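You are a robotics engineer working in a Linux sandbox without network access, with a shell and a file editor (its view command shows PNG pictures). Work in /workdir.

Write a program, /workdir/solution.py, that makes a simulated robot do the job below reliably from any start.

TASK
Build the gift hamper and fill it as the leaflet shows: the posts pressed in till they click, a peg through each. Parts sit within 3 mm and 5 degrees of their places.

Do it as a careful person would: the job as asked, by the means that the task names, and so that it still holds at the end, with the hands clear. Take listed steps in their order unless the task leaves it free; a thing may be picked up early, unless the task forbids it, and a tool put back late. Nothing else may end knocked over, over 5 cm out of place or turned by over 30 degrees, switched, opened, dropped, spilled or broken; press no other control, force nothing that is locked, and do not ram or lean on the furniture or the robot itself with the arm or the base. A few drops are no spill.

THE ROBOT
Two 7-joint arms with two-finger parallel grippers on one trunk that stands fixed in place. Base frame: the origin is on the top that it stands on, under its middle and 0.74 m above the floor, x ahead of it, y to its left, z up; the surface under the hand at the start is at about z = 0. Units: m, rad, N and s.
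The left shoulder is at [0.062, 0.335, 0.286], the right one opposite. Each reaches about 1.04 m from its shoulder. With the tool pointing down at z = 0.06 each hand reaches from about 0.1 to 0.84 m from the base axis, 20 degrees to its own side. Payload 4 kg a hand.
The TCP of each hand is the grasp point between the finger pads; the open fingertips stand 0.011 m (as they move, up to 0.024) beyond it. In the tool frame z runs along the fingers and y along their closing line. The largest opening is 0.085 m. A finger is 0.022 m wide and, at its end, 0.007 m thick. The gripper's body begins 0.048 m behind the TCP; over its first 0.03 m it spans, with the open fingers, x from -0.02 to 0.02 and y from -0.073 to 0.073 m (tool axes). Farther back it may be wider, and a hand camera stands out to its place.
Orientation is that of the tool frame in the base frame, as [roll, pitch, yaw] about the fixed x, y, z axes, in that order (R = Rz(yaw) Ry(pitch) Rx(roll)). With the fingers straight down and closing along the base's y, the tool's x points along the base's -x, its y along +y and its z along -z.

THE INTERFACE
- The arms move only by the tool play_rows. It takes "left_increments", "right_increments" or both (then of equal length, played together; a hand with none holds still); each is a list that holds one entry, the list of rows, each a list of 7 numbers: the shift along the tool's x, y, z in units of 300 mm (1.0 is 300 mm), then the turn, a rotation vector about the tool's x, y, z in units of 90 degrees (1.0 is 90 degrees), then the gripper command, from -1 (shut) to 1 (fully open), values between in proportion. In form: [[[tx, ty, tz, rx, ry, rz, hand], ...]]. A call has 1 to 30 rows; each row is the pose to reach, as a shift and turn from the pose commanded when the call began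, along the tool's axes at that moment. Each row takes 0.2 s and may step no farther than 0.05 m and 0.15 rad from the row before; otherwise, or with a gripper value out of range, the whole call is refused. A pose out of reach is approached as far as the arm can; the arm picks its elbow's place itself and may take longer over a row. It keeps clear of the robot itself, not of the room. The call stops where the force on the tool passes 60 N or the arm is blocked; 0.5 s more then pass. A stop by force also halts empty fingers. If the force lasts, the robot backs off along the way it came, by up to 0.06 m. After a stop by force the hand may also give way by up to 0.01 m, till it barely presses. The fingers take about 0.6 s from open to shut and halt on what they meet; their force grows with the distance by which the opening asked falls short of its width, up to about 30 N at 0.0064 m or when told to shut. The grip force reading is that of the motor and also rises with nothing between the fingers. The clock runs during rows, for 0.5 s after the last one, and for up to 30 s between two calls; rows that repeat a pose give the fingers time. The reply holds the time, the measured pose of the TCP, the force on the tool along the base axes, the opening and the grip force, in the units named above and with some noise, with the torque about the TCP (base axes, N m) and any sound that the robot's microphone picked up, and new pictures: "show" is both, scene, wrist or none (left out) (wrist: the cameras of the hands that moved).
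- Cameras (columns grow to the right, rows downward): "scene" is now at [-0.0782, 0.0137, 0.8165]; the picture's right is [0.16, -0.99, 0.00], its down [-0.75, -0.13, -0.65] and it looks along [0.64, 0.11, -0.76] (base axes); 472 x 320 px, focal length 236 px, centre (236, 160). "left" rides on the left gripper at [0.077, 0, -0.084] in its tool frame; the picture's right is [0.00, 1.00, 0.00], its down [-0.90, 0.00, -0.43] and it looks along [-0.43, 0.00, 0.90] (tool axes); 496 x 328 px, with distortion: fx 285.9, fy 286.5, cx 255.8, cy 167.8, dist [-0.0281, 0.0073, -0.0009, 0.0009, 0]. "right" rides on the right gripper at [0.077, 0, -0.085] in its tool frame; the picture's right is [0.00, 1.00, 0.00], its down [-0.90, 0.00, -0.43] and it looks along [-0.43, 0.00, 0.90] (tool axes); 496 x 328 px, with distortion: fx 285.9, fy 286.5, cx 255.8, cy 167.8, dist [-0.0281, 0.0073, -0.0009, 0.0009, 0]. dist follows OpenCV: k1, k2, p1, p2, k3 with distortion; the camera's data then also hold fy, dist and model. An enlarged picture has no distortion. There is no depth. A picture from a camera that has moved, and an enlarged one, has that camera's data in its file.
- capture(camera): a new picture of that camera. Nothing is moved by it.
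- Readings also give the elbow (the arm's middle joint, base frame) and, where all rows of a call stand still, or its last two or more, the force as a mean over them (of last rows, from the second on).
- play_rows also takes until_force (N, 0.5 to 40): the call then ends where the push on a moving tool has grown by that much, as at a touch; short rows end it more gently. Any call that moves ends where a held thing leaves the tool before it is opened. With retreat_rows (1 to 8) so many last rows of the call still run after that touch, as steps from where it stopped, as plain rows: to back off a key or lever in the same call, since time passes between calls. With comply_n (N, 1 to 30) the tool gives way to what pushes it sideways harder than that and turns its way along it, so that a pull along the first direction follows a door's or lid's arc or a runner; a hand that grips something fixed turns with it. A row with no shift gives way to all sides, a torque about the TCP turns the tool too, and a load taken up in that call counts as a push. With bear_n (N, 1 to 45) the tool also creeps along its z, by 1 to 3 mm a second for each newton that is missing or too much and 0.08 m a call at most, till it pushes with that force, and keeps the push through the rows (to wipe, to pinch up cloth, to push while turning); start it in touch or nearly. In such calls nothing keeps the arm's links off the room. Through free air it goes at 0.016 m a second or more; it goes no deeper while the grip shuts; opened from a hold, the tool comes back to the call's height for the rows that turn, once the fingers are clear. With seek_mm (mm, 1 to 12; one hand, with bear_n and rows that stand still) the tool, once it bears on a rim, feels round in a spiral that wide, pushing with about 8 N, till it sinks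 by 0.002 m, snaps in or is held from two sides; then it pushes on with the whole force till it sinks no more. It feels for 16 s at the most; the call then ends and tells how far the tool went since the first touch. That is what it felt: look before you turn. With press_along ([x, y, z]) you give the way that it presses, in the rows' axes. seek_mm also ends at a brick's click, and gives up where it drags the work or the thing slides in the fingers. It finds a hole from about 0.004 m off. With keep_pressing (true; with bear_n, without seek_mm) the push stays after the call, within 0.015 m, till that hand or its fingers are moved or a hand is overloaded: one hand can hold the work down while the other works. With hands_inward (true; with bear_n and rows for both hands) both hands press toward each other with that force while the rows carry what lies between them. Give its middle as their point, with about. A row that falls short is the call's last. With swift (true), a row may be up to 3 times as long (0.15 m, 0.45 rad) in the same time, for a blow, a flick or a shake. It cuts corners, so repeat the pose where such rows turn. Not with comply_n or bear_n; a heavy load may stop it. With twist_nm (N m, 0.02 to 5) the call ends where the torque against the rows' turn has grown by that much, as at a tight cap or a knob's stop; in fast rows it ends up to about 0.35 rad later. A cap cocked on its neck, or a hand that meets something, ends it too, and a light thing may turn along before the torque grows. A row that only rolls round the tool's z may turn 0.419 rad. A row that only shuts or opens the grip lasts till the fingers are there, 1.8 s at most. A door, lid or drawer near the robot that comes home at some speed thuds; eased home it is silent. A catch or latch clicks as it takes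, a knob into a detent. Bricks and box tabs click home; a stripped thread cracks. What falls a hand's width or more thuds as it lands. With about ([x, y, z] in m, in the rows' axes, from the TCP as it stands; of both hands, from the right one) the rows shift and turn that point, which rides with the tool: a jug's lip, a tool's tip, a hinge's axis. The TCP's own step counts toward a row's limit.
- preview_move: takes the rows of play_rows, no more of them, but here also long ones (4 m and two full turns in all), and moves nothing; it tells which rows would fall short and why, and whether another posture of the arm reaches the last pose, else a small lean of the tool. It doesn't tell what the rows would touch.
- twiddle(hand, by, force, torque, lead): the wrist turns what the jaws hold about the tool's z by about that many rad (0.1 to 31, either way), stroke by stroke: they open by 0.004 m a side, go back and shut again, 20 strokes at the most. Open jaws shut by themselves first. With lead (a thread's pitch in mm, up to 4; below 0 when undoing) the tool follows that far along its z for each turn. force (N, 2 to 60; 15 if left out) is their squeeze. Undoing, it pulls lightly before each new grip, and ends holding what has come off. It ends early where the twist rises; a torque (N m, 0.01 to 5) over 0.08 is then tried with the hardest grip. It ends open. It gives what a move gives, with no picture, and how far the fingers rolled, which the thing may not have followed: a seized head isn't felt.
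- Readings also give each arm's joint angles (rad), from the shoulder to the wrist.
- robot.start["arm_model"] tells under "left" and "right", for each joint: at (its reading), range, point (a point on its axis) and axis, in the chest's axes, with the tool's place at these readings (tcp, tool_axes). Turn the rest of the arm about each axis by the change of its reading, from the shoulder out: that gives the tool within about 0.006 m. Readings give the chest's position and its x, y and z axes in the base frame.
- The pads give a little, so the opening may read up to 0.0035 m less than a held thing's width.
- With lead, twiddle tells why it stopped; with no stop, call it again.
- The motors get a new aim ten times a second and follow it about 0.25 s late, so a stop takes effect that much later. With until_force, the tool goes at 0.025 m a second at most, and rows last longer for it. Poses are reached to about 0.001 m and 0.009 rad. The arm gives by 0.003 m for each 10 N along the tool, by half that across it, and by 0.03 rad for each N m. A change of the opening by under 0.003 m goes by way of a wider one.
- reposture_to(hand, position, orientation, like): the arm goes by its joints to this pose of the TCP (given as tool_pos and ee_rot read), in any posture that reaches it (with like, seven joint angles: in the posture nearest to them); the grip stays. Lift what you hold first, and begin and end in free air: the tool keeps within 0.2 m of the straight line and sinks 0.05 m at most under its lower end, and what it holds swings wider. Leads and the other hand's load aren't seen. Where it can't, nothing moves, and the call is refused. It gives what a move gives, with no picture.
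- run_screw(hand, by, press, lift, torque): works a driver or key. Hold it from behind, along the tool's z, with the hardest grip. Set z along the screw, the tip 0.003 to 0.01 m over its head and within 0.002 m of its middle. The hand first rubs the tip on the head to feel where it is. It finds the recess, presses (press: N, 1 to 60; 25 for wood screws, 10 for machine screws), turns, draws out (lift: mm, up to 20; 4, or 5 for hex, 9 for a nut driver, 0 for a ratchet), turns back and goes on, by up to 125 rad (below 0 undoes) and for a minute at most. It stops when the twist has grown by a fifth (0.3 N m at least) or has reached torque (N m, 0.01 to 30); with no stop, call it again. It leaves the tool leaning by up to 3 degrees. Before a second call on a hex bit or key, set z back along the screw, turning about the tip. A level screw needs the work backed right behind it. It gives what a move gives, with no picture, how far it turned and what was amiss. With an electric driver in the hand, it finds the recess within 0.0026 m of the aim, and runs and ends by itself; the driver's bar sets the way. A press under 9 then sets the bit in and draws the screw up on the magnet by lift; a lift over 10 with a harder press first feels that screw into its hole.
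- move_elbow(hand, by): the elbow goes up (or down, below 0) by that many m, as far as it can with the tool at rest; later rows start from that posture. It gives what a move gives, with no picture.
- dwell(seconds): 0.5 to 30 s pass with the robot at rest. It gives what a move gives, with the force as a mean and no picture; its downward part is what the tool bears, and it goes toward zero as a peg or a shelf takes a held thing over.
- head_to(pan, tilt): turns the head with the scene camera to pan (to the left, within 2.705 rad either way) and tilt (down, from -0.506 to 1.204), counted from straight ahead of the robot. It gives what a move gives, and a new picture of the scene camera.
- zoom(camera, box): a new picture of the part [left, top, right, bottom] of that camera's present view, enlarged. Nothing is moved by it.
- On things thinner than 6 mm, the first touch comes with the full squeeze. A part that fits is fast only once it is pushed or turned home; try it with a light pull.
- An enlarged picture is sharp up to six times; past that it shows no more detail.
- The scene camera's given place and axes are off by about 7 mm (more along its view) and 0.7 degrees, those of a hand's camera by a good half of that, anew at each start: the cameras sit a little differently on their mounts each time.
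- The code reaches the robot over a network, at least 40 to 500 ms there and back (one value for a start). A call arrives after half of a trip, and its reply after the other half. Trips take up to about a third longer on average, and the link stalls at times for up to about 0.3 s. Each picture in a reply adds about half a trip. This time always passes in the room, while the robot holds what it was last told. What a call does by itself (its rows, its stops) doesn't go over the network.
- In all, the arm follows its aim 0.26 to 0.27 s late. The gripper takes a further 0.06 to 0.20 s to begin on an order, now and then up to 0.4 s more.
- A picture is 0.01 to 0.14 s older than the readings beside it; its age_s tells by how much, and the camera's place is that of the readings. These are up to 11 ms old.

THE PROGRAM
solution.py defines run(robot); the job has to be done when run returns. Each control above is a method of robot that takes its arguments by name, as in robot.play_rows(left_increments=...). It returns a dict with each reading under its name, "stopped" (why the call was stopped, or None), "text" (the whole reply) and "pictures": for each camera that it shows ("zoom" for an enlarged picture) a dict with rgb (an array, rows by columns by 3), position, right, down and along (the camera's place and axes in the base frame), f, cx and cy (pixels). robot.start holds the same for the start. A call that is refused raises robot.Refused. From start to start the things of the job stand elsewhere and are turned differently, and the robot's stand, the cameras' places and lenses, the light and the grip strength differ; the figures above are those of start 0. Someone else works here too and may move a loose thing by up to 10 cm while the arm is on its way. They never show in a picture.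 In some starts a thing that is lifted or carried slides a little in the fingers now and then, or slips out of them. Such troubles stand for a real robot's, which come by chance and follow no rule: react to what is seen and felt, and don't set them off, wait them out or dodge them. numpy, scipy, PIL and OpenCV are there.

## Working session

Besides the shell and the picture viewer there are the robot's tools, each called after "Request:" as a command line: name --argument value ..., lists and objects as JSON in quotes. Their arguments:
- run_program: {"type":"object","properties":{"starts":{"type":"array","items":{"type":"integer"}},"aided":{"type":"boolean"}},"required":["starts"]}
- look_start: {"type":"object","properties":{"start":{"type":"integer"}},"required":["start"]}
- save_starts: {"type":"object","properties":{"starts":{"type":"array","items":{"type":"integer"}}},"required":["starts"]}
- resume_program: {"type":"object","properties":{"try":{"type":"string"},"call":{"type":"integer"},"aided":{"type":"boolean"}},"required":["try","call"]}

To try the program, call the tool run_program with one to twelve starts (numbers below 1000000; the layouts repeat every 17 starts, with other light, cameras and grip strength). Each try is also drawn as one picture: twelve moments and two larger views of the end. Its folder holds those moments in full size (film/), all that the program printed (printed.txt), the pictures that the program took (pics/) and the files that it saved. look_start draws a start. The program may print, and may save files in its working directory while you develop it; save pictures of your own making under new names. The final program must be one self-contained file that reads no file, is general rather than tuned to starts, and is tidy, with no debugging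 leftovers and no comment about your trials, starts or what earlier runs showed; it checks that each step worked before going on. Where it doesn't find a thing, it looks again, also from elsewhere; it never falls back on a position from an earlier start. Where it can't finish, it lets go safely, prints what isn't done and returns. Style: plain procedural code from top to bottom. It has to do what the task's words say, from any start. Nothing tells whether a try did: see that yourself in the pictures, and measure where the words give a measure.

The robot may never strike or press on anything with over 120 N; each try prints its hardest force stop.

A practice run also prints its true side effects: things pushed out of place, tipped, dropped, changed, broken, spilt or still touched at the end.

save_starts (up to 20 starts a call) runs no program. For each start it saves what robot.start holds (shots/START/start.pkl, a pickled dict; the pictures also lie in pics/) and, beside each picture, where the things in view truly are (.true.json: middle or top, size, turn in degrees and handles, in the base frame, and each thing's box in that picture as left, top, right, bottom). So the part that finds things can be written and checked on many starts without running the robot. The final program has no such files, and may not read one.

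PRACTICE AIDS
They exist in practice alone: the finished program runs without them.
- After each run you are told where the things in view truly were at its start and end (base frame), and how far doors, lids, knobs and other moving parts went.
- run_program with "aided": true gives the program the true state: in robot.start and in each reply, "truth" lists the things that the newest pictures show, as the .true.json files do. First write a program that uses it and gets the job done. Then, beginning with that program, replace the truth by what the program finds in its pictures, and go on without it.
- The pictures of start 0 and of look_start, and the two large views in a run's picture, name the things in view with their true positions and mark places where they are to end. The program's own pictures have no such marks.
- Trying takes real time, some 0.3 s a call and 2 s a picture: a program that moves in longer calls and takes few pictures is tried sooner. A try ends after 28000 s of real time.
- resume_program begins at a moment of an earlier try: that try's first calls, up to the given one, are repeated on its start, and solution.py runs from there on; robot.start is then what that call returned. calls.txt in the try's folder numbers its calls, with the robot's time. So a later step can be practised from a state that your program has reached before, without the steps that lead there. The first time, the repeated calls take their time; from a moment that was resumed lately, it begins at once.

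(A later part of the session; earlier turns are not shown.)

```bash
cd /workdir && cat src/80_handle* src/90_main*
```

```text
# ---------------------------------------------------------------- taking and putting down

def line_up(robot, hand, target, points, tolerance, way=UP):
    """Moves to the target till these points of the tool's frame are in their places, seen along the way."""
    for attempt in range(10):
        shift_to(robot, hand, between(tool(hand), target, 0.7 if attempt else 1))
        miss = norm(np.cross(apply(tool(hand), points) - apply(target, points), way), 1).max()
        if miss < tolerance * (1 + attempt / 6):
            break


def feel(robot, hand, shift, force, step=0.002):
    """Moves by the shift, gently, till it meets this force; tells whether it did."""
    rows = line(tool(hand), moved(tool(hand), shift), max(step, norm(shift) / 28))
    return bool(play(robot, hand, rows, until_force=force)["stopped"])


def seek(robot, hand, way, width=2):
    """Feels round on a rim till the held part sinks in."""
    along = (tool(hand)[:3, :3].T @ way).tolist()
    play(robot, hand, [tool(hand)] * 3, bear_n=8, press_along=along, seek_mm=width)


def grip(robot, part, plan):
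    """Comes up to the part, measuring it on the way, and shuts the fingers on it."""
    hand, kind = plan["hand"], part["kind"]
    part["pose"] = part["pose"] @ plan["turn"]
    aim = part["pose"] @ plan["aim"]
    out = -aim[:3, 2] if STATE[other_hand(hand)]["held"] else way_out(aim)
    tips = apply(aim, (0, 0, tip_length(plan["width"])))
    depth = min(0.03, ((apply(part["pose"], SHAPES[kind]["corners"]) - tips) @ out).max() + 0.011)
    set_opening(robot, hand, plan["opening"])
    travel(robot, hand, moved(aim, HOVER * out))
    sight(robot, hand, part, 0.004)
    shift_to(robot, hand, moved(part["pose"] @ plan["aim"], depth * out))
    sight(robot, hand, part, 0.0015)
    aim = part["pose"] @ plan["aim"]
    line_up(robot, hand, moved(aim, depth * out), [(0, 0, 0.02), (0.04, 0, 0.02)], 0.0007, out)
    if feel(robot, hand, (aim - tool(hand))[:3, 3] @ out * out, 5, 0.003):
        if (tool(hand) - aim)[:3, 3] @ out > 0.003:
            give_up_grip(robot, part, plan, out, f"the fingers met something before the {kind}")
        shift_to(robot, hand, moved(tool(hand), 0.0008 * out))
    set_opening(robot, hand, 0.0)
    if not -0.004 < reading(hand, "opening") - plan["width"] < 0.004 or reading(hand, "opening") < 0.002:
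        give_up_grip(robot, part, plan, out, f"the fingers did not close on the {kind}")
    in_hand = inverse(plan["pose"])
    in_hand[[0, 2], 3] += (inverse(tool(hand)) @ aim)[[0, 2], 3]
    STATE[hand].update({"held": part, "in hand": in_hand, "settled": in_hand, "planned": in_hand, "width": plan["width"]})


def give_up_grip(robot, part, plan, out, reason):
    """Opens the fingers and draws them back; the part may not lie as it seemed to."""
    set_opening(robot, plan["hand"], plan["opening"])
    shift_to(robot, plan["hand"], moved(part["pose"] @ plan["aim"], HOVER * out))
    lose(part, part["pose"])
    raise Setback(reason)


def take(robot, part, plan):
    """Grips the part, lifts it and measures it in the hand."""
    hand = plan["hand"]
    if "meeting" in plan:
        take(robot, part, plan["pick"])
        return hand_over(robot, part, plan)
    grip(robot, part, plan)
    low, top = raised(tool(hand), 0.02), lifted(hand, tool(hand), tool(hand)[2, 3] + HOVER)
    follow(robot, hand, line(tool(hand), low, 0.007) + line(low, top, 0.015) + [top])
    sight_load(robot, hand)


def hand_over(robot, part, plan):
    """Holds the part out in the air for the other hand, which takes it over by its plan."""
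    giver = plan["pick"]["hand"]
    travel(robot, giver, holding_at(giver, plan["meeting"]))
    sight_load(robot, giver)
    part["pose"] = load_pose(giver)
    grip(robot, part, plan)
    STATE[giver]["held"], STATE["working"] = None, giver
    set_opening(robot, giver, STATE[giver]["width"] + SPARE)
    shift_to(robot, giver, tool(giver) @ pose((0, 0, -HOVER)))
    sight_load(robot, plan["hand"])


def let_go(robot, hand):
    """Opens the fingers a little and draws the hand up and away."""
    part = STATE[hand]["held"]
    part["pose"], STATE[hand]["held"] = load_pose(hand), None
    set_opening(robot, hand, STATE[hand]["width"] + RELEASE)
    low, top = raised(tool(hand), 0.02), lifted(hand, tool(hand), tool(hand)[2, 3] + HOVER)
    follow(robot, hand, line(tool(hand), low, 0.01) + line(low, top, 0.02))


def set_down(robot, hand, spot):
    """Puts the held part down on the table."""
    part = STATE[hand]["held"]
    travel(robot, hand, raised(holding_at(hand, spot), 0.04))
    try:
        sight_load(robot, hand)
        height = 0.011
    except Setback:
        height = 0.04
    shift_to(robot, hand, raised(holding_at(hand, spot), height))
    feel(robot, hand, -(height + 0.004) * UP, 3, 0.0015)
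    let_go(robot, hand)
    part["pose"] = moved(spot, (part["pose"] - spot)[:3, 3] * (1, 1, 0))


def put_aside(robot, hand):
    """Sets the held part down on a free spot, or where it came from: upright, if the hand's hold allows that."""
    part, others = STATE[hand]["held"], scenery()
    kind, grasp = part["kind"], {"pose": inverse(STATE[hand]["in hand"]), "width": STATE[hand]["width"]}
    for rest, (margin, limit) in itertools.product(RESTS, ((0.03, 1.5), (0.008, 5))):
        turns = [turn for turn in turns_of(kind) if from_above(rest @ turn @ grasp["pose"])]
        spots = free_spots(kind, load_pose(hand), others, rest, margin) if turns else []
        if underside(kind, part["pose"]) < 0.001 and part["pose"][2, :3] @ rest[2, :3] > 0.999:
            spots.append(part["pose"])
        for spot, turn in itertools.product(spots, turns):
            if put_cost(hand, kind, [raised(spot @ turn, 0.002)], grasp, others) < limit:
                return set_down(robot, hand, spot @ turn)
    raise Setback(f"there is no room to put the {kind} down")


# ---------------------------------------------------------------- seating

def stand_off(job):
    """The shift that keeps a post well off the trays while it comes down beside them."""
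    return (job["kind"] == "post") * 0.25 * (seat_of(job) - hamper())[:3, 3] * (1, 1, 0)


def goals_of(job):
    """The poses through which the part is led at the end, in the base frame."""
    seat, way = raised(seat_of(job), job["drop"]), hamper()[:3, :3] @ job["along"]
    if job["kind"] == "peg":
        return [moved(seat, -way * part * job["way"]) for part in (1, 0.5, 0)]
    return [moved(seat, stand_off(job) + 0.02 * UP)] * (job["kind"] == "post") + [seat]


def aim_at_seat(robot, hand, job, views):
    """Brings the held part just before its seat, or a divider over the rim beside it; returns the seat's pose."""
    kind, way = job["kind"], hamper()[:3, :3] @ job["along"]
    before = pose(-way * job["way"] + (0.008 * seat_of(job)[:3, 1] + 0.009 * UP if "divider" in kind else -0.0015 * way))
    for move, aside in ((travel, 0.035 * UP + stand_off(job)), (shift_to, 0.003 * UP + stand_off(job) / 6)):
        if np.any(np.array(apart(STATE[hand]["in hand"], STATE[hand]["planned"])) > (0.004, 0.06)):
            grasp = {"pose": inverse(STATE[hand]["in hand"]), "width": STATE[hand]["width"]}
            if put_cost(hand, kind, [raised(goal, 0.001) for goal in goals_of(job)], grasp, scenery()) == np.inf:
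                raise Setback(f"the {kind} has slid too far in the fingers")
        move(robot, hand, moved(holding_at(hand, before @ seat_of(job)), aside))
        views = views + [sight_load(robot, hand)]
    sight_hamper(views, 0.001)
    seat = sight_seat(views, job)
    points = apply(STATE[hand]["in hand"], SHAPES[kind]["corners"])
    tolerance = 0.0007 if any(word in kind for word in ("jar", "bar", "peg", "divider")) else 0.0004
    line_up(robot, hand, holding_at(hand, before @ seat), points, tolerance, way)
    return seat


def way_left(hand, job, seat):
    """How far the held part still is from where it is to be let go."""
    return (seat - load_pose(hand))[:3, 3] @ hamper()[:3, :3] @ job["along"] - job["drop"]


def enter(robot, hand, job, seat, may_seek):
    """Pushes the held part a little way past the rim; tells whether it went in."""
    way, rim = hamper()[:3, :3] @ job["along"], job["way"] - job["drop"]
    feel(robot, hand, way * (way_left(hand, job, seat) - rim + 0.0035), 3, 0.001)
    early = way_left(hand, job, seat) - rim
    if early > -0.0015 and may_seek:
        seek(robot, hand, way)
    if way_left(hand, job, seat) - rim < min(early, 0) - 0.0015 or early < -0.0015:
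        return True
    if 0.001 < early < 0.012:  # met so soon, the part has slid down in the fingers
        STATE[hand]["settled"] = inverse(tool(hand)) @ moved(load_pose(hand), early * way)
    return False


def square_up(robot, hand, job, seat):
    """Presses a divider on the rim beside its grooves, which levels it in the fingers and tells its height."""
    if not feel(robot, hand, -0.022 * UP, 7, 0.0007):
        raise Setback("the divider did not meet the rim")
    place = load_pose(hand)
    on_rim = flat(*place[:2, 3], seat[2, 3] + job["way"], yaw_of(place))
    STATE[hand]["in hand"] = STATE[hand]["settled"] = inverse(tool(hand)) @ on_rim
    shift_to(robot, hand, raised(tool(hand), 0.002))


def thread(robot, hand, job, seat):
    """Tries a divider on its grooves, too lightly to swing it in the fingers, till both its ends go in freely."""
    square_up(robot, hand, job, seat)
    points = apply(STATE[hand]["in hand"], SHAPES[job["kind"]]["corners"])
    for x, y, yaw in ((0, 0, 0), (0, 0, 0), (-0.5, 0, 0), (0.5, 0, 0), (0, -0.5, 0), (0, 0.5, 0), (0, 0, -7), (0, 0, 7)):
        line_up(robot, hand, holding_at(hand, seat @ flat(x * MM, y * MM, job["way"] + 0.001, yaw / 1000)), points, 0.0003)
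        feel(robot, hand, (job["way"] - way_left(hand, job, seat) - 0.003) * UP, 1.5, 0.0003)
        if way_left(hand, job, seat) < job["way"] - 0.002:
            return True
    return False


def push_home(robot, hand, job, seat):
    """Pushes the held part on till it is in its seat or is stopped."""
    kind, way = job["kind"], hamper()[:3, :3] @ job["along"]
    beyond = 0 if job["drop"] or kind == "peg" else 0.0015
    for attempt in range(4 if kind in ("peg", "rail", "post") else 1):
        if attempt % 2:
            seek(robot, hand, way)
        feel(robot, hand, way * (way_left(hand, job, seat) + beyond), 3.5 if "divider" in kind else 6)
        if way_left(hand, job, seat) < (0.004 if kind == "post" else 0.0015):
            break


def ease_in(robot, hand):
    """Slides a tray or the lid toward its lower side, while it hangs on one rim and has swung in the fingers."""
    for _ in range(3):
        sight_load(robot, hand)
        slope = load_pose(hand)[:3, 2] * (1, 1, 0)
        if norm(slope) < 0.012:
            break
        feel(robot, hand, 0.0015 * unit(slope), 4, 0.0005)
        feel(robot, hand, -0.004 * UP, 6, 0.001)


def seat_part(robot, hand, job, views):
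    """Brings the held part into its seat and lets go; tells whether it was felt to get all the way."""
    kind, way = job["kind"], hamper()[:3, :3] @ job["along"]
    for attempt in range(5):
        seat = aim_at_seat(robot, hand, job, views)
        start, may_seek = tool(hand), attempt > 1 or kind == "post"
        if thread(robot, hand, job, seat) if "divider" in kind else enter(robot, hand, job, seat, may_seek):
            push_home(robot, hand, job, seat)
            if job["way"] < 0.01:
                ease_in(robot, hand)
            # Drawn back, a divider that has caught in its grooves would lift the tray.
            if way_left(hand, job, seat) < min(0.01, 0.45 * job["way"]) or "divider" in kind:
                break
        if attempt > 3 and job["way"] < 0.01:
            break  # a tray or the lid is safe on the rim, and can be taken from there afresh
        shift_to(robot, hand, moved(tool(hand), way * ((start - tool(hand))[:3, 3] @ way - 0.008)))
    else:
        raise Setback(f"the {kind} did not go in")
    if kind == "post" and not STATE["clicked"]:
        feel(robot, hand, way * 0.01, 28, 0.001)
    home = way_left(hand, job, seat) < 0.0015
    let_go(robot, hand)
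    return home


def press_on(robot, point, yaws, force, travel_most, drag=None):
    """Presses down on a point with the shut fingertips, by so far at most, and drags it if asked to;
    returns the height that they got to."""
    options = [(effort(hand, raised(target, 0.008), 0.0, scenery()) + 3 * lean, hand, target)
               for hand in HANDS for yaw in yaws for lean in (0, 0.15, 0.3)
               for target in [pointing_down(point, yaw, lean) @ pose((0, 0, -tip_length(0.0)))]]
    cost, hand, target = min(options, key=lambda option: option[0])
    if cost == np.inf:
        raise Setback("no hand can press there")
    set_opening(robot, hand, 0.0)
    travel(robot, hand, raised(target, 0.03))
    line_up(robot, hand, raised(target, 0.008), [(0, 0, 0.02)], 0.0008)
    feel(robot, hand, -0.008 * UP - travel_most * UP, force, 0.001)
    reached = point[2] + (tool(hand) - target)[2, 3]
    if drag is not None:
        feel(robot, hand, drag, 8, 0.0005)
    shift_to(robot, hand, raised(tool(hand), point[2] + 0.03 - reached))
    return reached


def press_down(robot, part, job):
    """Presses a divider or the rail down, toward the end that is higher; tells whether it was felt to be home."""
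    seat, slope = seat_of(job), part["pose"][2, 0]
    point = SHAPES[part["kind"]]["corners"].max(0) * UP + (np.clip(slope * 0.8, -0.035, 0.035), 0, 0)
    above = max(0, (apply(part["pose"], point) - apply(seat, point))[2])
    part["pose"] = raised(seat, above)
    reached = press_on(robot, apply(part["pose"], point), yaw_of(seat) + np.array([0, np.pi]), 10, above + 0.002)
    above = max(0, reached - apply(seat, point)[2])
    part["pose"] = raised(seat, above)
    return above < 0.0015


def centre_bar(robot, part, job):
    """Slides a bar to the middle of its compartment, with the fingertips on its top."""
    seat = seat_of(job)
    top, drag = apply(seat, SHAPES[part["kind"]]["face"] * UP), (seat - part["pose"])[:3, 3] * (1, 1, 0)
    part["pose"] = moved(seat, -drag)
    press_on(robot, top - drag, yaw_of(seat) + np.array([0, np.pi]), 3, 0.002, drag)


def centre_peg(robot, part, job):
    """Grips a peg that is in its hole once more, and slides it to the middle."""
    seat, way = seat_of(job), hamper()[:3, 0]
    plan = best_plan("peg", part["pose"], [part["pose"], seat], scenery(part), turns=[np.eye(4)])
    if plan is None:
        raise Setback("the peg cannot be gripped again")
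    grip(robot, part, plan)
    feel(robot, plan["hand"], way * ((seat - load_pose(plan["hand"]))[:3, 3] @ way), 15, 0.001)
    let_go(robot, plan["hand"])


def click_home(robot, part, job):
    """Presses on the post's top, unless it has clicked already."""
    if not STATE["clicked"]:
        reached = press_on(robot, apply(part["pose"], POST_TOP), yaw_of(hamper()) + np.arange(4) * np.pi / 2, 35, 0.016)
        if not STATE["clicked"] and reached > apply(seat_of(job), POST_TOP)[2] + 0.001:
            raise Setback("the post did not click home")


# ---------------------------------------------------------------- the job

TRIES = 8


def loose(kind):
    return [part for part in STATE["parts"] if part["kind"] == kind and not part["built"] and part["pose"] is not None]


def choose(robot, job):
    """A part for the step and the plan to take it by. If that helps, it is first set down elsewhere on the table;
    if it lies so that no hand can set it upright, it goes from hand to hand."""
    kind, goals = job["kind"], goals_of(job)
    sways = (0, 0.04, -0.04, 0.08, -0.08, 0.12, -0.12, 0.16, -0.16) if "divider" in kind else (0,)
    for attempt in range(3):
        parts = [part for part in loose(kind) if not lies_flat(kind, part["pose"])] or loose(kind)
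        if not parts:
            raise Setback(f"no {kind} was found")
        plans = [(part, best_plan(kind, part["pose"], goals, scenery(part), sways)) for part in parts]
        part, plan = min(plans, key=lambda option: option[1]["cost"] if option[1] else 99 + option[0]["pose"][0, 3])
        if plan and (plan["cost"] < 2 or "divider" in kind or attempt):
            return part, plan
        picks = all_picks(kind, part["pose"], scenery(part))
        spot, pick = best_detour(kind, part["pose"], picks, goals, scenery(part), plan["cost"] - 1 if plan else 20)
        if pick:
            take(robot, part, pick)
            set_down(robot, pick["hand"], spot)
            continue
        plan = plan or best_exchange(kind, picks, goals, scenery(part))
        if plan is None:
            break
        if plan.get("direct", True):
            return part, plan
        take(robot, part, plan)
        put_aside(robot, plan["hand"])
    raise Setback(f"no way was found to bring the {kind} to its place")


def in_place(part, job):
    return miss_of(part, job) < (0.0018 if job["kind"] == "peg" else 0.0022)


def part_way_in(part, job):
    """Whether the part is in its place, or has entered it and needs only to be pushed on."""
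    kind, offsets = job["kind"], offsets_of(part, job)
    if "bar" in kind:
        return norm(offsets, 1).max() < 0.009
    return in_place(part, job) or (
        any(word in kind for word in ("divider", "post", "rail", "peg"))
        and norm(np.cross(offsets, job["along"]), 1).max() < 0.004
        and np.abs(offsets @ job["along"]).max() < job["way"] - 0.001)


def fetch_and_seat(robot, job):
    """Brings a part into the step's seat; returns it, and whether it was felt to get all the way."""
    part, plan = choose(robot, job)
    STATE["attempts"].append(plan)
    views = [overview(robot, plan["hand"], goals_of(job)[0] @ plan["pose"])]
    sight_hamper(views, 0.003)
    take(robot, part, plan)
    return part, seat_part(robot, plan["hand"], job, views)


def do_step(robot, job):
    """Seats the step's part, and checks that it sits in its place."""
    kind, STATE["clicked"] = job["kind"], False
    there = [part for part in loose(kind) if part_way_in(part, job) and not part.pop("stuck", False)]
    part, home = (there[0], in_place(there[0], job)) if there else fetch_and_seat(robot, job)
    for attempt in range(4):
        if not home and ("divider" in kind or kind == "rail"):
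            home = press_down(robot, part, job)
        elif attempt and kind == "peg":
            centre_peg(robot, part, job)
        elif attempt and "bar" in kind:
            centre_bar(robot, part, job)
        elif attempt:
            break
        views = sight_seated(robot, part, job)
        if not part_way_in(part, job):
            break
        if kind == "post":
            click_home(robot, part, job)
        # A divider's height is felt better than it is seen.
        home = kind == "post" or in_place(part, job) or home and "divider" in kind and miss_of(part, job) < 0.006
        if home:
            return add_to_hamper(part, job, views)
    part["stuck"] = kind != "peg"
    raise Setback(f"the {kind} does not sit in its place")


def recover(robot, attempt):
    """Empties the hands and looks the table over again, each time from other places."""
    for hand in HANDS:
        if STATE[hand]["held"]:
            put_aside(robot, hand)
    survey(robot, LOOKOUTS[attempt % 2])


def begin(robot):
    """Finds the parts and takes the plinth as the hamper's base."""
    read_arms(robot.start)
    take_reply(robot.start)
    read_cameras(robot.start)
    STATE["parts"] = [new_part(kind) for kind in ["plinth", "rack"] + [job["kind"] for job in STEPS]]
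    first_survey(robot)
    if missing_parts():
        survey(robot, LOOKOUTS[1])
    plinth = STATE["parts"][0]
    if plinth["pose"] is None:
        raise Setback("the plinth was not found")
    if plinth["pose"][:2, 0] @ (-1, 1) < 0:
        plinth["pose"] = plinth["pose"] @ flat(0, 0, 0, np.pi)
    plinth.update(built=True, seat=np.eye(4), play=np.eye(4))
    draw_hamper()


def persist(robot, job):
    """Tries a step till it has worked; tells whether it has."""
    STATE["attempts"] = []
    for attempt in range(TRIES):
        try:
            if attempt:
                recover(robot, attempt - 1)
            do_step(robot, job)
            return True
        except (Setback, robot.Refused) as setback:
            print(f"Setback with the {job['kind']}: {setback}.")
    return False


def withdraw(robot):
    """Puts down what the hands still hold, and takes them away from the work."""
    for hand in HANDS:
        try:
            if STATE[hand]["held"]:
                put_aside(robot, hand)
            if STATE["working"] == hand:
                travel(robot, hand, PARKED[hand])
        except (Setback, robot.Refused) as setback:
            print(f"The {hand} hand could not withdraw: {setback}.")


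def run(robot):
    STATE["working"] = None
    to_do = list(STEPS)
    try:
        begin(robot)
        while to_do and persist(robot, to_do[0]):
            to_do.pop(0)
    except (Setback, robot.Refused) as setback:
        print(f"The work could not begin: {setback}.")
    withdraw(robot)
    print("Not done: " + ", ".join(job["kind"] for job in to_do) + "." if to_do else "The hamper is built and filled.")
```

```bash
cd /workdir && cat dev/t26.py dev/t27.py dev/plan3.py dev/off.py dev/tail.py dev/edit1.py; ls dev runs | head -150
```

```text
exec(open('/workdir/dev/off.py').read())
D=LOG(sys.argv[1]);STATE.update(D['state']);h=sys.argv[2];print(STATE[h]['range'].round(2).T)
for k in range(int(sys.argv[3]),int(sys.argv[4])):
    name,kw,r=D['calls'][k]
    if kw.get('hand')==h or h+'_increments' in kw:
        t=pose(r[h+'_tool_pos'],Rotation.from_euler('xyz',r[h+'_ee_rot']).as_rotvec());p=posture(h,t)
        print(k,round(r['time']),name[:6],np.round(r[h+'_tool_pos'],3),np.round(r[h+'_joint angles'],2),None if p is None else p.round(2))
exec(open('/workdir/dev/off.py').read())
for run in sys.argv[1:]:
  D=LOG(run);calls=D['calls'].all() if hasattr(D['calls'],'all') else D['calls']
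  for h in HANDS:
    q=np.array([r[h+'_joint angles'] for _,_,r in calls]);bad=np.flatnonzero(q[:,5]<0)
    print(run,h,'flipped calls',len(bad),bad[:1],'min j6 unflipped',q[q[:,5]>0,5].min(),'max|j3|',np.abs(q[:,2]).max(),'max|j5|',np.abs(q[:,4]).max(),'max|j7|',np.abs(q[:,6]).max())
# dry run of the routes: overview, hover, first aim pose
exec(open('/workdir/dev/plan.py').read())
def follow(robot,hand,rows): STATE[hand]['tool']=rows[-1]
def raise_elbow(*a): pass
def set_opening(robot,hand,o): STATE['reply'][hand+'_opening']=o
def look(robot,hand,*t): return {**STATE[hand]['whole view'],'tool':tool(hand)}
def look_round(*a): NOTE.append('ROUND');return [None]
for s in map(int,sys.argv[2:]):
    setup(s);out=[];STATE['working']='left';STATE['attempts']=[]
    for h in HANDS: STATE[h]['tool']=PARKED[h]
    for n,job in enumerate(STEPS):
      if n>=int(sys.argv[1]):
        STATE['attempts']=[]
        for attempt in range(4):
            part,txt=dry(job)
            if part is None: out.append(txt);break
            try:
                part,plan=choose(None,job);h=plan['hand'];STATE['attempts'].append(plan);NOTE.clear();where='ov'
                overview(None,h,goals_of(job)[0]@plan['pose']);where='grip'
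                aim=part['pose']@plan['turn']@plan['aim'];set_opening(None,h,plan['opening']);travel(None,h,moved(aim,HOVER*way_out(aim)))
                set_opening(None,h,plan['width']);STATE[h].update({'held':part,'in hand':inverse(plan['pose']),'tool':lifted(h,aim,aim[2,3]+HOVER)});where='aim'
                way=hamper()[:3,:3]@job['along']
                travel(None,h,moved(holding_at(h,moved(seat_of(job),-way*(job['way']+(0.009 if 'divider' in job['kind'] else 0.0015)))),0.035*UP+stand_off(job)))
                STATE[h]['held']=None;at=holding_at(h,raised(seat_of(job),job['drop']));STATE[h]['tool']=lifted(h,at,at[2,3]+HOVER)
                out.append(job['kind'][:2]+':'+txt+''.join(x for x in NOTE if x=='ROUND'));break
            except Setback as e:
                out.append(f"{job['kind'][:2]}:{txt}!{where}")
                for h in HANDS: STATE[h]['held']=None;STATE[h]['tool']=PARKED[h]
      else: part=None
      if part is None: part=[p for p in STATE['parts'] if p['kind']==job['kind'] and not p['built']][0]
      part.update(built=True,seat=job['seat'],play=np.eye(4));put_hamper(hamper());draw_hamper()
    print(s,*out,flush=True)
import pickle,glob,sys,time
for f in sorted(glob.glob('/workdir/src/*.py')): exec(compile(open(f).read(),f,'exec'))
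np.set_printoptions(suppress=True,linewidth=200)
NAMES={'hamper plinth':'plinth','deep hamper tray':'deep tray','shallow hamper tray':'shallow tray','long notched divider':'long divider','short notched divider':'short divider','plain divider':'plain divider','small dark honey jar':'dark jar','small pale honey jar':'pale jar','red tea bar':'red bar','green tea bar':'green bar','blue tea bar':'blue bar','hamper lid':'lid','bamboo peg':'peg','hamper handle rail':'rail'}
def truepose(t):
    k=NAMES.get(t['name'],t['name'])
    return k,flat(t['centre'][0],t['centre'][1],t['foot_top_z'][0],np.radians(t['yaw']+(90 if 'bar' in k else 0)))
def oldview(h,pic):
    v=as_view(h,pic)
    if 'dist' in pic:
        lens,plain=(np.array([[pic["f"],0,v['middle'][0]],[0,f,v['middle'][1]],[0,0,1]]) for f in (pic["fy"],pic["f"]))
        v['image']=cv2.undistort(v['image'],lens,np.array(pic["dist"]),None,plain)
    v['blockers']=blockers(h,v['tool']);return v
def load(s,run='010'):
    D=pickle.load(open(f'/workdir/runs/{run}_start{s}/log.pkl','rb'))
    read_arms(D['start']);take_reply(D['start']);read_cameras(D['start']);STATE['start']=D['start']
    for l in D['log']: l['view']=oldview(l['h'],l['pic'])
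    return D['log'],[truepose(t) for t in D['truth']]
def overlay(view,parts,k=2,others=(),col=(255,0,255)):
    im=cv2.resize(np.clip(view['image'],0,255).astype(np.uint8)[...,::-1],None,fx=k,fy=k,interpolation=cv2.INTER_CUBIC)
    for i,(kind,p) in enumerate(parts):
        s=edge_samples(kind,p,view,list(others)+[q for j,q in enumerate(parts) if j!=i])
        for u in s['at']: cv2.circle(im,tuple(np.rint(((u+0.5)*k-0.5)*16).astype(int).tolist()),8,col,-1,cv2.LINE_AA,4)
    return im
import zlib,os
def LOG(run):
    "the log of a run, from stream.pkl or the older log.pkl"
    p=f'/workdir/runs/{run}/'
    if not os.path.exists(p+'stream.pkl'): return pickle.load(open(p+'log.pkl','rb'))
    class Lazy(dict):
        def __getitem__(s,k): return pickle.loads(zlib.decompress(dict.__getitem__(s,k if k>=0 else len(s)+k)))
        def all(s): return [s[k] for k in s]
    D={k:Lazy() for k in ("fits","views","snap","calls","hunts","choices")};f=open(p+'stream.pkl','rb')
    while True:
        try: name,key,z=pickle.load(f)
        except Exception: break
        if name=='state': D['state']=pickle.loads(zlib.decompress(z))
        else: D[name][key]=z
    if 'state' not in D: D['state']=pickle.loads(D['snap'][max(D['snap'])][1])
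    return D


# ================= development instrumentation
import pickle, traceback, time as _time
np.set_printoptions(suppress=True, linewidth=220)
_LOG = open("log.txt", "w"); _FITS = []; _N = [0]; _VIEWS = {}; _SNAP = {}; _CALLS = []; _HUNTS = []
def L(*a): print(*a, file=_LOG, flush=True)
def V6(d): return f"{(d[:3,3]*1000).round(2)} {(turn_of(d)*1000).round(1)}"
import zlib
_STREAM = open("stream.pkl", "wb")
def _out(name, key, value): _STREAM.write(pickle.dumps((name, key, zlib.compress(pickle.dumps(value), 1)))); _STREAM.flush()
class _Store:
    def __init__(s, name): s.name = name; s.keys = set()
    def __len__(s): return len(s.keys)
    def __setitem__(s, k, v): s.keys.add(k); _out(s.name, k, v)
    def append(s, v): s[len(s)] = v
    def setdefault(s, k, v):
        if k not in s.keys: s[k] = v
_FITS, _VIEWS, _SNAP, _CALLS, _HUNTS, _CHOICES = map(_Store, ("fits", "views", "snap", "calls", "hunts", "choices"))
def _light():
    d = {k: v for k, v in STATE.items() if k != "reply"}
    for h in HANDS: d[h] = {**d[h], "whole view": {**d[h]["whole view"], "image": np.zeros((*d[h]["whole view"]["image"].shape[:2], 1), np.uint8)}}
    return d
def _state(): return pickle.dumps(_light())
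class _Proxy:
    def __init__(s, r): s.r = r; s.start = r.start; s.Refused = r.Refused
    def __getattr__(s, name):
        def f(**k):
            h = k.get("hand") or k.get("camera") or ("left" if "left_increments" in k else "right")
            try: r = getattr(s.r, name)(**k)
            except s.r.Refused as e:
                L("   REFUSED", name, e); raise
            _N[0] += 1
            if name in ("zoom", "capture"): L(f"   #{_N[0]} {name} {h} {k.get('box')}"); return r
            rows = k.get(h + "_increments", [[]])[0]
            extra = [l for l in r["text"].split("\n") if l and not l.startswith(("left_", "right_", "chest", "head", "time", "left joints", "right joints"))]
            extra = [l.replace("the force on the tool changed by as much as was asked; the commanded pose now lies on the row's line, as far along as the tool got", "UF") for l in extra]
            _CALLS.append((name, k, {a: b for a, b in r.items() if a not in ("pictures", "text")}))
            opts = {a: (np.round(b, 2).tolist()) for a, b in k.items() if "incre" not in a and a not in ("hand", "like", "position", "orientation", "show")}
            if h in HANDS:
              L(f"   #{_N[0]} t={r['time']:.0f} {h[0]} {'n='+str(len(rows)) if rows else name}", opts or "", (np.array(r[h+'_tool_pos'])*1000).round(1), "F", r[h+"_force"], "T", r[h+"_ft_torque"], f"o={r[h+'_opening']*1000:.1f}/{r[h+'_grasp_force']:.0f} j3={r[h+'_joint angles'][2]:.2f}", *extra)
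            return r
        return f
_look = look
def look(robot, hand, *things):
    v = _look(robot, hand, *things); v["n"] = _N[0]
    _VIEWS[v["n"]] = {k: (x.astype(np.uint8) if k == "image" else x) for k, x in v.items()}
    return v
_fit = fit; _QUIET = [0]
def fit(kind, place, views, spread, others=(), frame=None):
    p, su = _fit(kind, place, views, spread, others, frame)
    if not _QUIET[0] and "n" in views[0]:
        cm = colour_match(kind, p, views[0], list(others)) if "colour" in SHAPES[kind] else 1
        L(f"  fit[{len(_FITS)}] {kind} v{[v['n'] for v in views]} su={su:.2f} col={cm:.2f} d={V6(inverse(place) @ p)} at {(p[:3,3]*1000).round(1)}")
        _FITS.append(dict(kind=kind, start=place, pose=p, views=[v["n"] for v in views], blockers=[v["blockers"] for v in views], others=list(others), spread=spread, frame=frame, shape=SHAPES[kind] if kind == "hamper" else None))
    return p, su
def _quiet(f):
    def g(*a, **k):
        _QUIET[0] += 1
        try: return f(*a, **k)
        finally: _QUIET[0] -= 1
    return g
detect, detect_dividers, fit_mounts, seat_camera, judge, find_hamper = map(_quiet, (detect, detect_dividers, fit_mounts, seat_camera, judge, find_hamper))
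def _traced(f):
    def g(*a, **k):
        L(" >", f.__name__, *[x["kind"] for x in a if isinstance(x, dict) and "kind" in x],
          *[f"{x['hand']} cost={x['cost']:.1f} open={x['opening']*1000:.0f} grasp={V6(x['pose'])}" for x in a if isinstance(x, dict) and "aim" in x], f"cpu {_time.process_time():.0f}")
        try: return f(*a, **k)
        except Setback as e:
            L(" ! SETBACK in", f.__name__, e); raise
    return g
for _n in ("take", "seat_part", "set_down", "let_go", "survey", "recover", "enter", "push_home", "aim_at_seat", "press_down", "centre_bar", "centre_peg", "press_on", "take_off", "put_aside", "choose", "overview", "click_home", "withdraw",
           "ease_in", "hunt", "hand_over", "thread", "square_up", "turn_upright", "look_round"):
    if _n in globals(): globals()[_n] = _traced(globals()[_n])
_line_up = line_up
def line_up(robot, hand, target, *a):
    _line_up(robot, hand, target, *a)
    L("  lined up", V6(inverse(target) @ tool(hand)))
_sight_seated = sight_seated
def sight_seated(robot, part, job):
    v = _sight_seated(robot, part, job)
    L(f" SEATED {part['kind']} miss={miss_of(part, job)*1000:.1f}", V6(inverse(seat_of(job)) @ part["pose"]))
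    return v
_add = add_to_hamper
def add_to_hamper(part, job, views):
    _add(part, job, views)
    L(" PLAY", *[V6(p["play"]) for p in built("deep tray", "shallow tray", "lid")])
_sight_load = sight_load
def sight_load(robot, hand):
    b = STATE[hand]["in hand"]; v = _sight_load(robot, hand)
    L(f" LOAD moved {apart(b, STATE[hand]['in hand'])[0]*1000:.1f}mm {apart(b, STATE[hand]['in hand'])[1]*1000:.0f}mrad", V6(inverse(b) @ STATE[hand]["in hand"])); return v
_locate = locate
def locate(kind, views, region, known, hints):
    p, m = _locate(kind, views, region, known, hints)
    L(f" LOCATE[{len(_HUNTS)}] {kind} v{[v['n'] for v in views]} merit={m:.3f} middle {(middle_of(kind, p)*1000).round(1)} z-row {p[2,:3].round(2)}")
    _HUNTS.append(dict(kind=kind, views=[(v["n"], v["tool"]) for v in views], region=region, known=known, hints=hints, pose=p, merit=m, state=_state()))
    return p, m
_survey = survey
def survey(robot, lookouts):
    L("  missing before", [p["kind"] for p in STATE["parts"] if p["pose"] is None])
    _survey(robot, lookouts)
    L("  missing after", [p["kind"] for p in STATE["parts"] if p["pose"] is None])
_choose = choose
def choose(robot, job):
    _CHOICES.append((_N[0], job, _state())); return _choose(robot, job)
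_do_step = do_step
def do_step(robot, job):
    n = [j is job for j in ALL_STEPS].index(True)
    L(f"STEP {n} {job['kind']} call {_N[0]} cpu {_time.process_time():.0f}")
    _SNAP.setdefault(n, (_N[0], _state()))
    return _do_step(robot, job)
ALL_STEPS = list(STEPS)
_run = run
def run(robot):
    robot = _Proxy(robot)
    try:
        dev_run(robot) if "dev_run" in globals() else _run(robot)
    except Exception:
        L(traceback.format_exc()); print(traceback.format_exc()[-100:])
    import resource; L("END call", _N[0], "cpu", _time.process_time(), "peak MB", resource.getrusage(resource.RUSAGE_SELF).ru_maxrss // 1024)
    _out("state", None, _light())
def sub(name,*pairs):
    p=f'/workdir/src/{name}.py';s=open(p).read()
    for a,b in zip(pairs[::2],pairs[1::2]):
        assert s.count(a)==1,(name,s.count(a),a)
        s=s.replace(a,b)
    open(p,'w').write(s)
def cut(name,a,b,new=''):
    "replace from the start of a up to the start of b (None: the end)"
    p=f'/workdir/src/{name}.py';s=open(p).read()
    assert s.count(a)==1,(name,s.count(a),a)
    i=s.index(a);j=len(s) if b is None else s.index(b,i+1)
    open(p,'w').write(s[:i]+new+s[j:])
dev:
base.py
brief.sh
collect.py
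dims.py
e1.py
edit1.py
holds.pkl
ins.py
layouts.pkl
lg.sh
loads.py
names.py
off.py
ortho.py
plan.py
plan2.py
plan3.py
prep.pkl
prep.py
show.py
src_bak_019
src_bak_2149
src_bak_ctx5
src_bak_ctx7
state0.pkl
state1.pkl
state11.pkl
state13.pkl
state14.pkl
state2.pkl
state4.pkl
state7.pkl
state8.pkl
state9.pkl
t1.py
t10.py
t11.py
t12.py
t13.py
t14.py
t15.py
t16.py
t17.py
t18.py
t19.py
t2.py
t20.py
t21.py
t22.py
t23.py
t24.py
t25.py
t26.py
t27.py
t28.py
t3.py
t4.py
t5.py
t6.py
t7.py
t8.py
t9.py
tail.py
x1.py
x2.py

runs:
002_start1
003_start0
004_start0
005_start0
005_start1
005_start2
005_start20
006_start0
006_start22
007_start0
008_start0
009_start0
010_start0
010_start1
010_start11
010_start13
010_start14
010_start2
010_start4
010_start7
010_start8
010_start9
011_start0
012_start0
012_start1
012_start2
013_start3
013_start5
013_start6
014_start3
014_start5
014_start6
015_start10
015_start12
015_start14
015_start15
015_start4
015_start7
015_start8
015_start9
016_start12
016_start16
016_start4
016_start9
017_start10
017_start11
017_start12
017_start13
017_start14
017_start15
017_start4
017_start8
018_start12
018_start4
019_start100
019_start101
019_start102
019_start103
019_start104
019_start105
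019_start106
019_start107
019_start108
019_start109
020_start103
020_start108
020_start110
020_start111
020_start112
020_start122
020_start124
020_start126
```

```bash
cd /workdir && export OMP_NUM_THREADS=1 OPENBLAS_NUM_THREADS=1; cat dev/plan.py; python3 dev/t26.py 020_start108 left 0 40 | cut -c1-170; python3 dev/t26.py 020_start111 left 0 40 | cut -c1-170
```

```text
exec(open('/workdir/dev/off.py').read())
import copy
LAY=pickle.load(open('/workdir/dev/layouts.pkl','rb'))
def setup(s):
    STATE.clear();STATE.update(copy.deepcopy(LAY[s]))
    for p in STATE['parts']: p.setdefault('lost at',None);p.setdefault('doubted',False)
    bare=np.ones((650,650),bool);frame=flat(*BENCH.mean(0))@flat(-0.65,-0.65)
    bare[:,int((0.82-frame[0,3])/CELL):]=False
    STATE['bare']=bare,frame
    for h in HANDS: STATE[h]['held']=None
    STATE['reply']={h+'_opening':0.085 for h in HANDS}
    pl=STATE['parts'][0]
    if pl["pose"][:2, 0] @ (-1, 1) < 0: pl["pose"] = pl["pose"] @ flat(0, 0, 0, np.pi)
    pl.update(built=True,seat=np.eye(4),play=np.eye(4));draw_hamper()
NOTE=[]
def take(robot,part,plan):
    if 'meeting' in plan: NOTE.append(f"via {plan['pick']['cost']:.1f}");part['pose']=plan['meeting']
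    part['pose']=part['pose']@plan['turn'];STATE[plan['hand']].update({'held':part,'in hand':inverse(plan['pose']),'width':plan['width']});STATE[plan['hand']]['tool']=raised(part['pose']@plan['pose'],0.06)
    NOTE.append(f"pick:{plan['hand'][0]}{plan['cost']:.1f}")
def set_down(robot,hand,spot):
    STATE[hand]['held']['pose']=spot;STATE[hand]['held']=None;NOTE.append(f"down({spot[0,3]:.2f},{spot[1,3]:.2f})")
def hand_over(robot,giver,place,plan):
    part=STATE[giver]['held'];part['pose']=place;STATE[giver]['held']=None;NOTE.append(f"over{place[:3,3].round(2)}");take(robot,part,plan)
def dry(job):
    NOTE.clear();t=time.time()
    try: part,plan=choose(None,job)
    except Setback as e: return None,f"FAIL({e}) {NOTE}"
    return part,"X"*("meeting" in plan)+f"{plan['hand'][0]}{plan['cost']:.1f}"+("["+" ".join(NOTE)+"]" if NOTE else "")+(f"<{time.time()-t:.0f}s>" if time.time()-t>4 else "")
if __name__=='__main__' and sys.argv[0].endswith('plan.py'):
  for s in map(int,sys.argv[1:]):
    setup(s);out=[f"miss={[p['kind'] for p in missing_parts()]}"]*bool(missing_parts())
    for job in STEPS:
        part,txt=dry(job);out.append(job['kind'][:2]+':'+txt)
        if part is None: part=[p for p in STATE['parts'] if p['kind']==job['kind'] and not p['built']][0]
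        part.update(built=True,seat=job['seat'],play=np.eye(4));put_hamper(hamper());draw_hamper()
    print(s,*out,flush=True)
[[-3.05 -2.2  -3.05  0.03 -3.05 -2.04 -3.05]
 [ 3.05  2.2   3.05  2.53  3.05  2.04  3.05]]
0 10 repost [0.58 0.52 0.34] [-0.42  0.33  0.04  1.42 -0.2   1.06  0.51] [-0.44  0.34  0.    1.41 -0.18  1.05  0.5 ]
4 26 play_r [0.58 0.52 0.34] [-0.42  0.34  0.03  1.41 -0.2   1.06  0.52] [-0.44  0.34  0.    1.41 -0.18  1.06  0.51]
5 28 play_r [0.58  0.259 0.34 ] [ 0.13  0.25 -0.05  1.54  0.09  0.98 -0.21] [ 0.17  0.25  0.    1.54  0.08  0.97 -0.19]
6 57 play_r [0.533 0.141 0.157] [ 0.45  0.42  0.01  2.    0.35  0.3  -0.56] [ 0.44  0.42  0.    2.    0.36  0.31 -0.57]
7 59 play_r [0.591 0.128 0.159] [ 0.26  0.68 -0.2   1.39  0.18  1.   -0.3 ] [ 0.37  0.67  0.    1.39  0.03  0.99 -0.19]
8 63 play_r [0.521 0.211 0.13 ] [-0.85  0.86 -1.03  2.27 -0.19 -0.16  0.76] [-0.16  0.55  0.    2.29 -1.86  0.69  2.26]
9 67 move_e [0.521 0.211 0.13 ] [-0.36  0.58 -0.28  2.28  1.24 -0.54 -0.8 ] [-0.16  0.56  0.    2.29 -1.86  0.69  2.26]
10 71 play_r [0.404 0.086 0.105] [ 0.35  0.61  0.03  1.85  2.6  -0.88 -2.62] [ 0.33  0.61  0.    1.85 -0.52  0.88  0.51]
11 74 play_r [0.548 0.066 0.146] [ 1.43  1.23  1.54  1.49  2.31 -1.19 -3.04] [ 0.78  0.74  0.    1.46  0.63  1.06 -1.  ]
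12 75 move_e [0.548 0.066 0.146] [ 1.43  1.22  1.51  1.49  2.33 -1.18 -3.06] [ 0.78  0.74  0.    1.46  0.63  1.06 -1.  ]
13 78 play_r [0.587 0.372 0.234] [ 0.72  0.92  1.47  1.41  2.37 -1.42 -2.49] [ 0.04  0.55  0.    1.38  0.23  1.18 -0.13]
14 80 move_e [0.587 0.372 0.234] [ 0.42  0.6   0.64  1.4   3.   -1.17 -2.98] [ 0.05  0.54  0.    1.38  0.24  1.18 -0.14]
15 83 play_r [0.499 0.6   0.34 ] [-0.05  0.46  0.93  1.34  2.61 -1.41 -2.18] [-0.62  0.37  0.    1.31 -0.12  1.3   0.64]
16 85 move_e [0.5   0.6   0.339] [-0.38  0.38  0.38  1.32  2.87 -1.32 -2.38] [-0.62  0.37  0.    1.31 -0.12  1.3   0.64]
23 111 play_r [0.629 0.366 0.272] [ 0.14  0.62  0.45  1.15  2.82 -1.36 -2.04] [-0.1   0.6   0.    1.14 -0.06  1.33  0.92]
24 114 play_r [0.627 0.109 0.2  ] [ 0.61  0.83  0.56  1.01  2.72 -1.39 -1.74] [ 0.37  0.8   0.    1.   -0.    1.34  1.16]
25 115 move_e [0.627 0.109 0.2  ] [ 0.56  0.82  0.44  1.01  2.82 -1.37 -1.79] [ 0.37  0.8   0.    1.   -0.    1.34  1.16]
26 116 play_r [0.627 0.109 0.2  ] [ 0.56  0.82  0.44  1.01  2.82 -1.37 -1.79] [ 0.37  0.8   0.    1.   -0.    1.34  1.16]
27 119 play_r [0.547 0.344 0.125] [ 0.33  0.66  0.57  1.65  2.72 -0.96 -1.15] [-0.03  0.61  0.    1.63 -0.    0.9   1.63]
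28 120 move_e [0.548 0.344 0.125] [ 0.26  0.64  0.45  1.64  2.82 -0.94 -1.23] [-0.03  0.61  0.    1.63  0.    0.9   1.63]
29 122 play_r [0.548 0.343 0.092] [ 0.28  0.7   0.48  1.68  2.74 -0.87 -1.18] [-0.03  0.66  0.    1.66  0.    0.81  1.62]
30 123 play_r [0.548 0.343 0.094] [ 0.28  0.7   0.48  1.67  2.74 -0.87 -1.18] [-0.03  0.66  0.    1.66  0.    0.82  1.62]
31 124 play_r [0.548 0.343 0.093] [ 0.28  0.7   0.48  1.68  2.74 -0.87 -1.18] [-0.03  0.66  0.    1.66  0.01  0.81  1.62]
32 127 play_r [0.548 0.343 0.064] [ 0.27  0.74  0.47  1.7   2.71 -0.8  -1.15] [-0.03  0.71  0.    1.69  0.    0.74  1.62]
33 128 play_r [0.548 0.343 0.064] [ 0.27  0.74  0.47  1.7   2.71 -0.8  -1.15] [-0.03  0.71  0.    1.69  0.    0.74  1.62]
34 130 play_r [0.548 0.343 0.124] [ 0.31  0.65  0.53  1.65  2.76 -0.94 -1.18] [-0.03  0.61  0.    1.64  0.    0.89  1.62]
35 133 play_r [0.625 0.131 0.117] [ 0.58  0.89  0.51  1.18  2.72 -1.18 -1.68] [0.34 0.85 0.   1.17 0.01 1.13 1.19]
36 134 move_e [0.625 0.132 0.118] [ 0.53  0.87  0.41  1.17  2.81 -1.17 -1.73] [0.34 0.85 0.   1.16 0.01 1.13 1.2 ]
37 136 play_r [0.625 0.132 0.083] [ 0.57  0.92  0.48  1.21  2.72 -1.11 -1.67] [0.34 0.89 0.   1.2  0.01 1.05 1.2 ]
38 137 play_r [0.627 0.133 0.081] [ 0.57  0.93  0.48  1.21  2.72 -1.11 -1.68] [0.33 0.9  0.   1.2  0.01 1.05 1.19]
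39 138 play_r [0.627 0.133 0.081] [ 0.57  0.93  0.48  1.21  2.72 -1.11 -1.68] [0.34 0.9  0.   1.19 0.01 1.05 1.19]
[[-3.05 -2.2  -3.05  0.03 -3.05 -2.04 -3.05]
 [ 3.05  2.2   3.05  2.53  3.05  2.04  3.05]]
0 11 repost [0.58 0.52 0.34] [-0.43  0.34  0.02  1.41 -0.19  1.06  0.51] [-0.44  0.34  0.    1.41 -0.18  1.06  0.5 ]
4 29 play_r [0.58  0.519 0.34 ] [-0.43  0.33  0.02  1.42 -0.2   1.04  0.52] [-0.44  0.33  0.    1.42 -0.19  1.04  0.51]
5 32 play_r [0.583 0.258 0.342] [ 0.13  0.26 -0.06  1.51  0.11  1.   -0.23] [ 0.18  0.26  0.    1.51  0.09  1.   -0.21]
6 59 play_r [0.514 0.142 0.158] [ 0.48  0.38  0.02  2.06  0.4   0.28 -0.63] [ 0.46  0.38  0.    2.06  0.43  0.29 -0.65]
7 62 play_r [0.57  0.129 0.167] [ 0.27  0.63 -0.18  1.46  0.16  0.97 -0.3 ] [ 0.38  0.62  0.    1.46  0.02  0.96 -0.2 ]
8 65 play_r [0.531 0.061 0.151] [ 0.86  0.72  0.09  1.49  0.56  1.05 -0.98] [ 0.81  0.72  0.    1.48  0.62  1.07 -1.02]
9 70 play_r [0.537 0.184 0.159] [-0.35  0.52 -0.61  1.97 -0.08  0.36  0.19] [ 0.09  0.43  0.    1.99 -0.77  0.49  0.82]
10 71 move_e [0.537 0.184 0.159] [-0.26  0.48 -0.48  1.97 -0.27  0.37  0.37] [ 0.09  0.43  0.    1.99 -0.77  0.48  0.82]
11 75 play_r [0.586 0.376 0.25 ] [-0.57  0.44 -0.41  1.62 -0.2   0.86  0.54] [-0.29  0.4   0.    1.63 -0.43  0.91  0.73]
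12 78 play_r [0.498 0.6   0.341] [-0.77  0.38 -0.21  1.31 -0.04  1.3   0.58] [-0.63  0.37  0.    1.31 -0.13  1.3   0.65]
21 113 play_r [0.609 0.156 0.198] [ 0.37  0.72  0.13  1.16 -0.09  1.27 -1.76] [ 0.31  0.72  0.    1.16  0.    1.27 -1.82]
22 115 play_r [0.609 0.156 0.198] [ 0.37  0.72  0.13  1.16 -0.09  1.27 -1.76] [ 0.31  0.72  0.    1.16  0.    1.27 -1.82]
23 118 play_r [0.537 0.296 0.156] [-0.01  0.56 -0.13  1.63  0.09  0.96 -0.7 ] [ 0.07  0.55  0.    1.63  0.    0.96 -0.63]
24 121 play_r [0.421 0.38  0.122] [-0.4   0.43 -0.34  2.04  0.22  0.71  0.21] [-0.14  0.4   0.    2.05  0.    0.69  0.43]
25 123 play_r [0.42  0.38  0.095] [-0.38  0.48 -0.32  2.07  0.26  0.62  0.18] [-0.14  0.46  0.    2.08  0.    0.6   0.44]
26 125 play_r [0.42  0.38  0.093] [-0.37  0.49 -0.31  2.08  0.26  0.61  0.18] [-0.14  0.46  0.    2.09  0.    0.6   0.43]
27 128 play_r [0.419 0.38  0.062] [-0.34  0.56 -0.27  2.11  0.3   0.52  0.15] [-0.14  0.53  0.    2.12  0.    0.5   0.44]
28 130 play_r [0.419 0.38  0.062] [-0.35  0.56 -0.28  2.11  0.29  0.51  0.16] [-0.15  0.53  0.    2.12 -0.01  0.49  0.45]
29 132 play_r [0.42  0.378 0.123] [-0.4   0.43 -0.35  2.04  0.21  0.71  0.22] [-0.14  0.4   0.    2.05 -0.01  0.7   0.44]
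30 136 play_r [0.547 0.273 0.142] [ 0.04  0.6  -0.1   1.6   0.07  0.95 -0.84] [ 0.11  0.59  0.    1.6  -0.    0.94 -0.78]
31 139 play_r [0.61  0.126 0.116] [ 0.42  0.82  0.13  1.24 -0.1   1.09 -1.8 ] [ 0.35  0.82  0.    1.23  0.01  1.09 -1.88]
32 142 play_r [0.61  0.133 0.083] [ 0.41  0.86  0.13  1.27 -0.12  1.02 -1.79] [ 0.34  0.86  0.    1.27  0.    1.02 -1.87]
33 144 play_r [0.61  0.13  0.079] [ 0.42  0.87  0.13  1.28 -0.12  1.01 -1.78] [ 0.35  0.87  0.    1.27  0.    1.   -1.87]
34 146 play_r [0.61  0.131 0.079] [ 0.41  0.87  0.13  1.28 -0.12  1.01 -1.78] [ 0.35  0.87  0.    1.27  0.    1.   -1.87]
35 147 play_r [0.61  0.131 0.078] [ 0.41  0.87  0.13  1.28 -0.12  1.01 -1.78] [ 0.34  0.87  0.    1.28 -0.01  1.   -1.86]
36 148 play_r [0.61 0.13 0.08] [ 0.42  0.87  0.13  1.27 -0.12  1.01 -1.79] [ 0.35  0.87  0.    1.27  0.    1.01 -1.87]
37 150 play_r [0.609 0.131 0.079] [ 0.41  0.86  0.13  1.28 -0.12  1.   -1.78] [ 0.35  0.86  0.    1.28  0.    1.   -1.87]
38 151 play_r [0.61 0.13 0.08] [ 0.42  0.86  0.13  1.28 -0.12  1.   -1.78] [ 0.35  0.87  0.    1.27  0.    1.   -1.87]
39 153 play_r [0.61  0.131 0.079] [ 0.41  0.86  0.13  1.28 -0.12  1.   -1.78] [ 0.35  0.87  0.    1.28  0.    1.   -1.87]
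```

```bash
cd /workdir && export OMP_NUM_THREADS=1 OPENBLAS_NUM_THREADS=1; python3 dev/t27.py 020_start103 020_start110 020_start124 020_start126 020_start122 019_start100 019_start101 019_start102 019_start104 019_start105 019_start106 019_start107 019_start109 2>&1 | cut -c1-170
```

```text
020_start103 left flipped calls 2 [171] min j6 unflipped 0.243 max|j3| 1.351 max|j5| 2.0 max|j7| 2.257
020_start103 right flipped calls 2 [407] min j6 unflipped 0.145 max|j3| 1.183 max|j5| 1.618 max|j7| 2.379
020_start110 left flipped calls 8 [246] min j6 unflipped 0.274 max|j3| 1.56 max|j5| 2.058 max|j7| 2.384
020_start110 right flipped calls 2 [478] min j6 unflipped 0.065 max|j3| 1.251 max|j5| 1.674 max|j7| 2.445
020_start124 left flipped calls 2 [224] min j6 unflipped 0.244 max|j3| 1.436 max|j5| 1.438 max|j7| 1.901
020_start124 right flipped calls 0 [] min j6 unflipped 0.202 max|j3| 0.567 max|j5| 1.827 max|j7| 2.384
020_start126 left flipped calls 0 [] min j6 unflipped 0.241 max|j3| 0.78 max|j5| 2.005 max|j7| 2.353
020_start126 right flipped calls 2 [947] min j6 unflipped 0.497 max|j3| 1.382 max|j5| 0.644 max|j7| 2.409
020_start122 left flipped calls 6 [573] min j6 unflipped 0.23 max|j3| 1.538 max|j5| 1.754 max|j7| 2.147
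020_start122 right flipped calls 4 [1080] min j6 unflipped 0.005 max|j3| 1.419 max|j5| 2.412 max|j7| 2.464
019_start100 left flipped calls 10 [35] min j6 unflipped 0.307 max|j3| 1.429 max|j5| 1.969 max|j7| 2.37
019_start100 right flipped calls 88 [516] min j6 unflipped 0.005 max|j3| 1.545 max|j5| 3.025 max|j7| 3.063
019_start101 left flipped calls 4 [306] min j6 unflipped 0.014 max|j3| 1.618 max|j5| 1.681 max|j7| 2.101
019_start101 right flipped calls 2 [757] min j6 unflipped 0.415 max|j3| 1.328 max|j5| 0.714 max|j7| 2.389
019_start102 left flipped calls 2 [288] min j6 unflipped 0.278 max|j3| 1.325 max|j5| 1.745 max|j7| 2.173
019_start102 right flipped calls 2 [724] min j6 unflipped 0.677 max|j3| 1.265 max|j5| 1.038 max|j7| 2.429
019_start104 left flipped calls 4 [33] min j6 unflipped 0.195 max|j3| 1.288 max|j5| 1.967 max|j7| 2.349
019_start104 right flipped calls 4 [429] min j6 unflipped 0.127 max|j3| 1.497 max|j5| 1.607 max|j7| 2.368
019_start105 left flipped calls 0 [] min j6 unflipped 0.286 max|j3| 0.977 max|j5| 1.927 max|j7| 2.361
019_start105 right flipped calls 2 [688] min j6 unflipped 0.262 max|j3| 1.175 max|j5| 1.094 max|j7| 2.419
019_start106 left flipped calls 2 [167] min j6 unflipped 0.026 max|j3| 1.438 max|j5| 1.962 max|j7| 2.347
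019_start106 right flipped calls 0 [] min j6 unflipped 0.735 max|j3| 0.508 max|j5| 0.702 max|j7| 2.37
019_start107 left flipped calls 0 [] min j6 unflipped 0.253 max|j3| 0.895 max|j5| 1.953 max|j7| 2.253
019_start107 right flipped calls 0 [] min j6 unflipped 0.658 max|j3| 0.564 max|j5| 0.36 max|j7| 2.436
019_start109 left flipped calls 2 [347] min j6 unflipped 0.239 max|j3| 1.365 max|j5| 1.393 max|j7| 2.26
019_start109 right flipped calls 2 [685] min j6 unflipped 0.197 max|j3| 1.286 max|j5| 1.066 max|j7| 2.412
```

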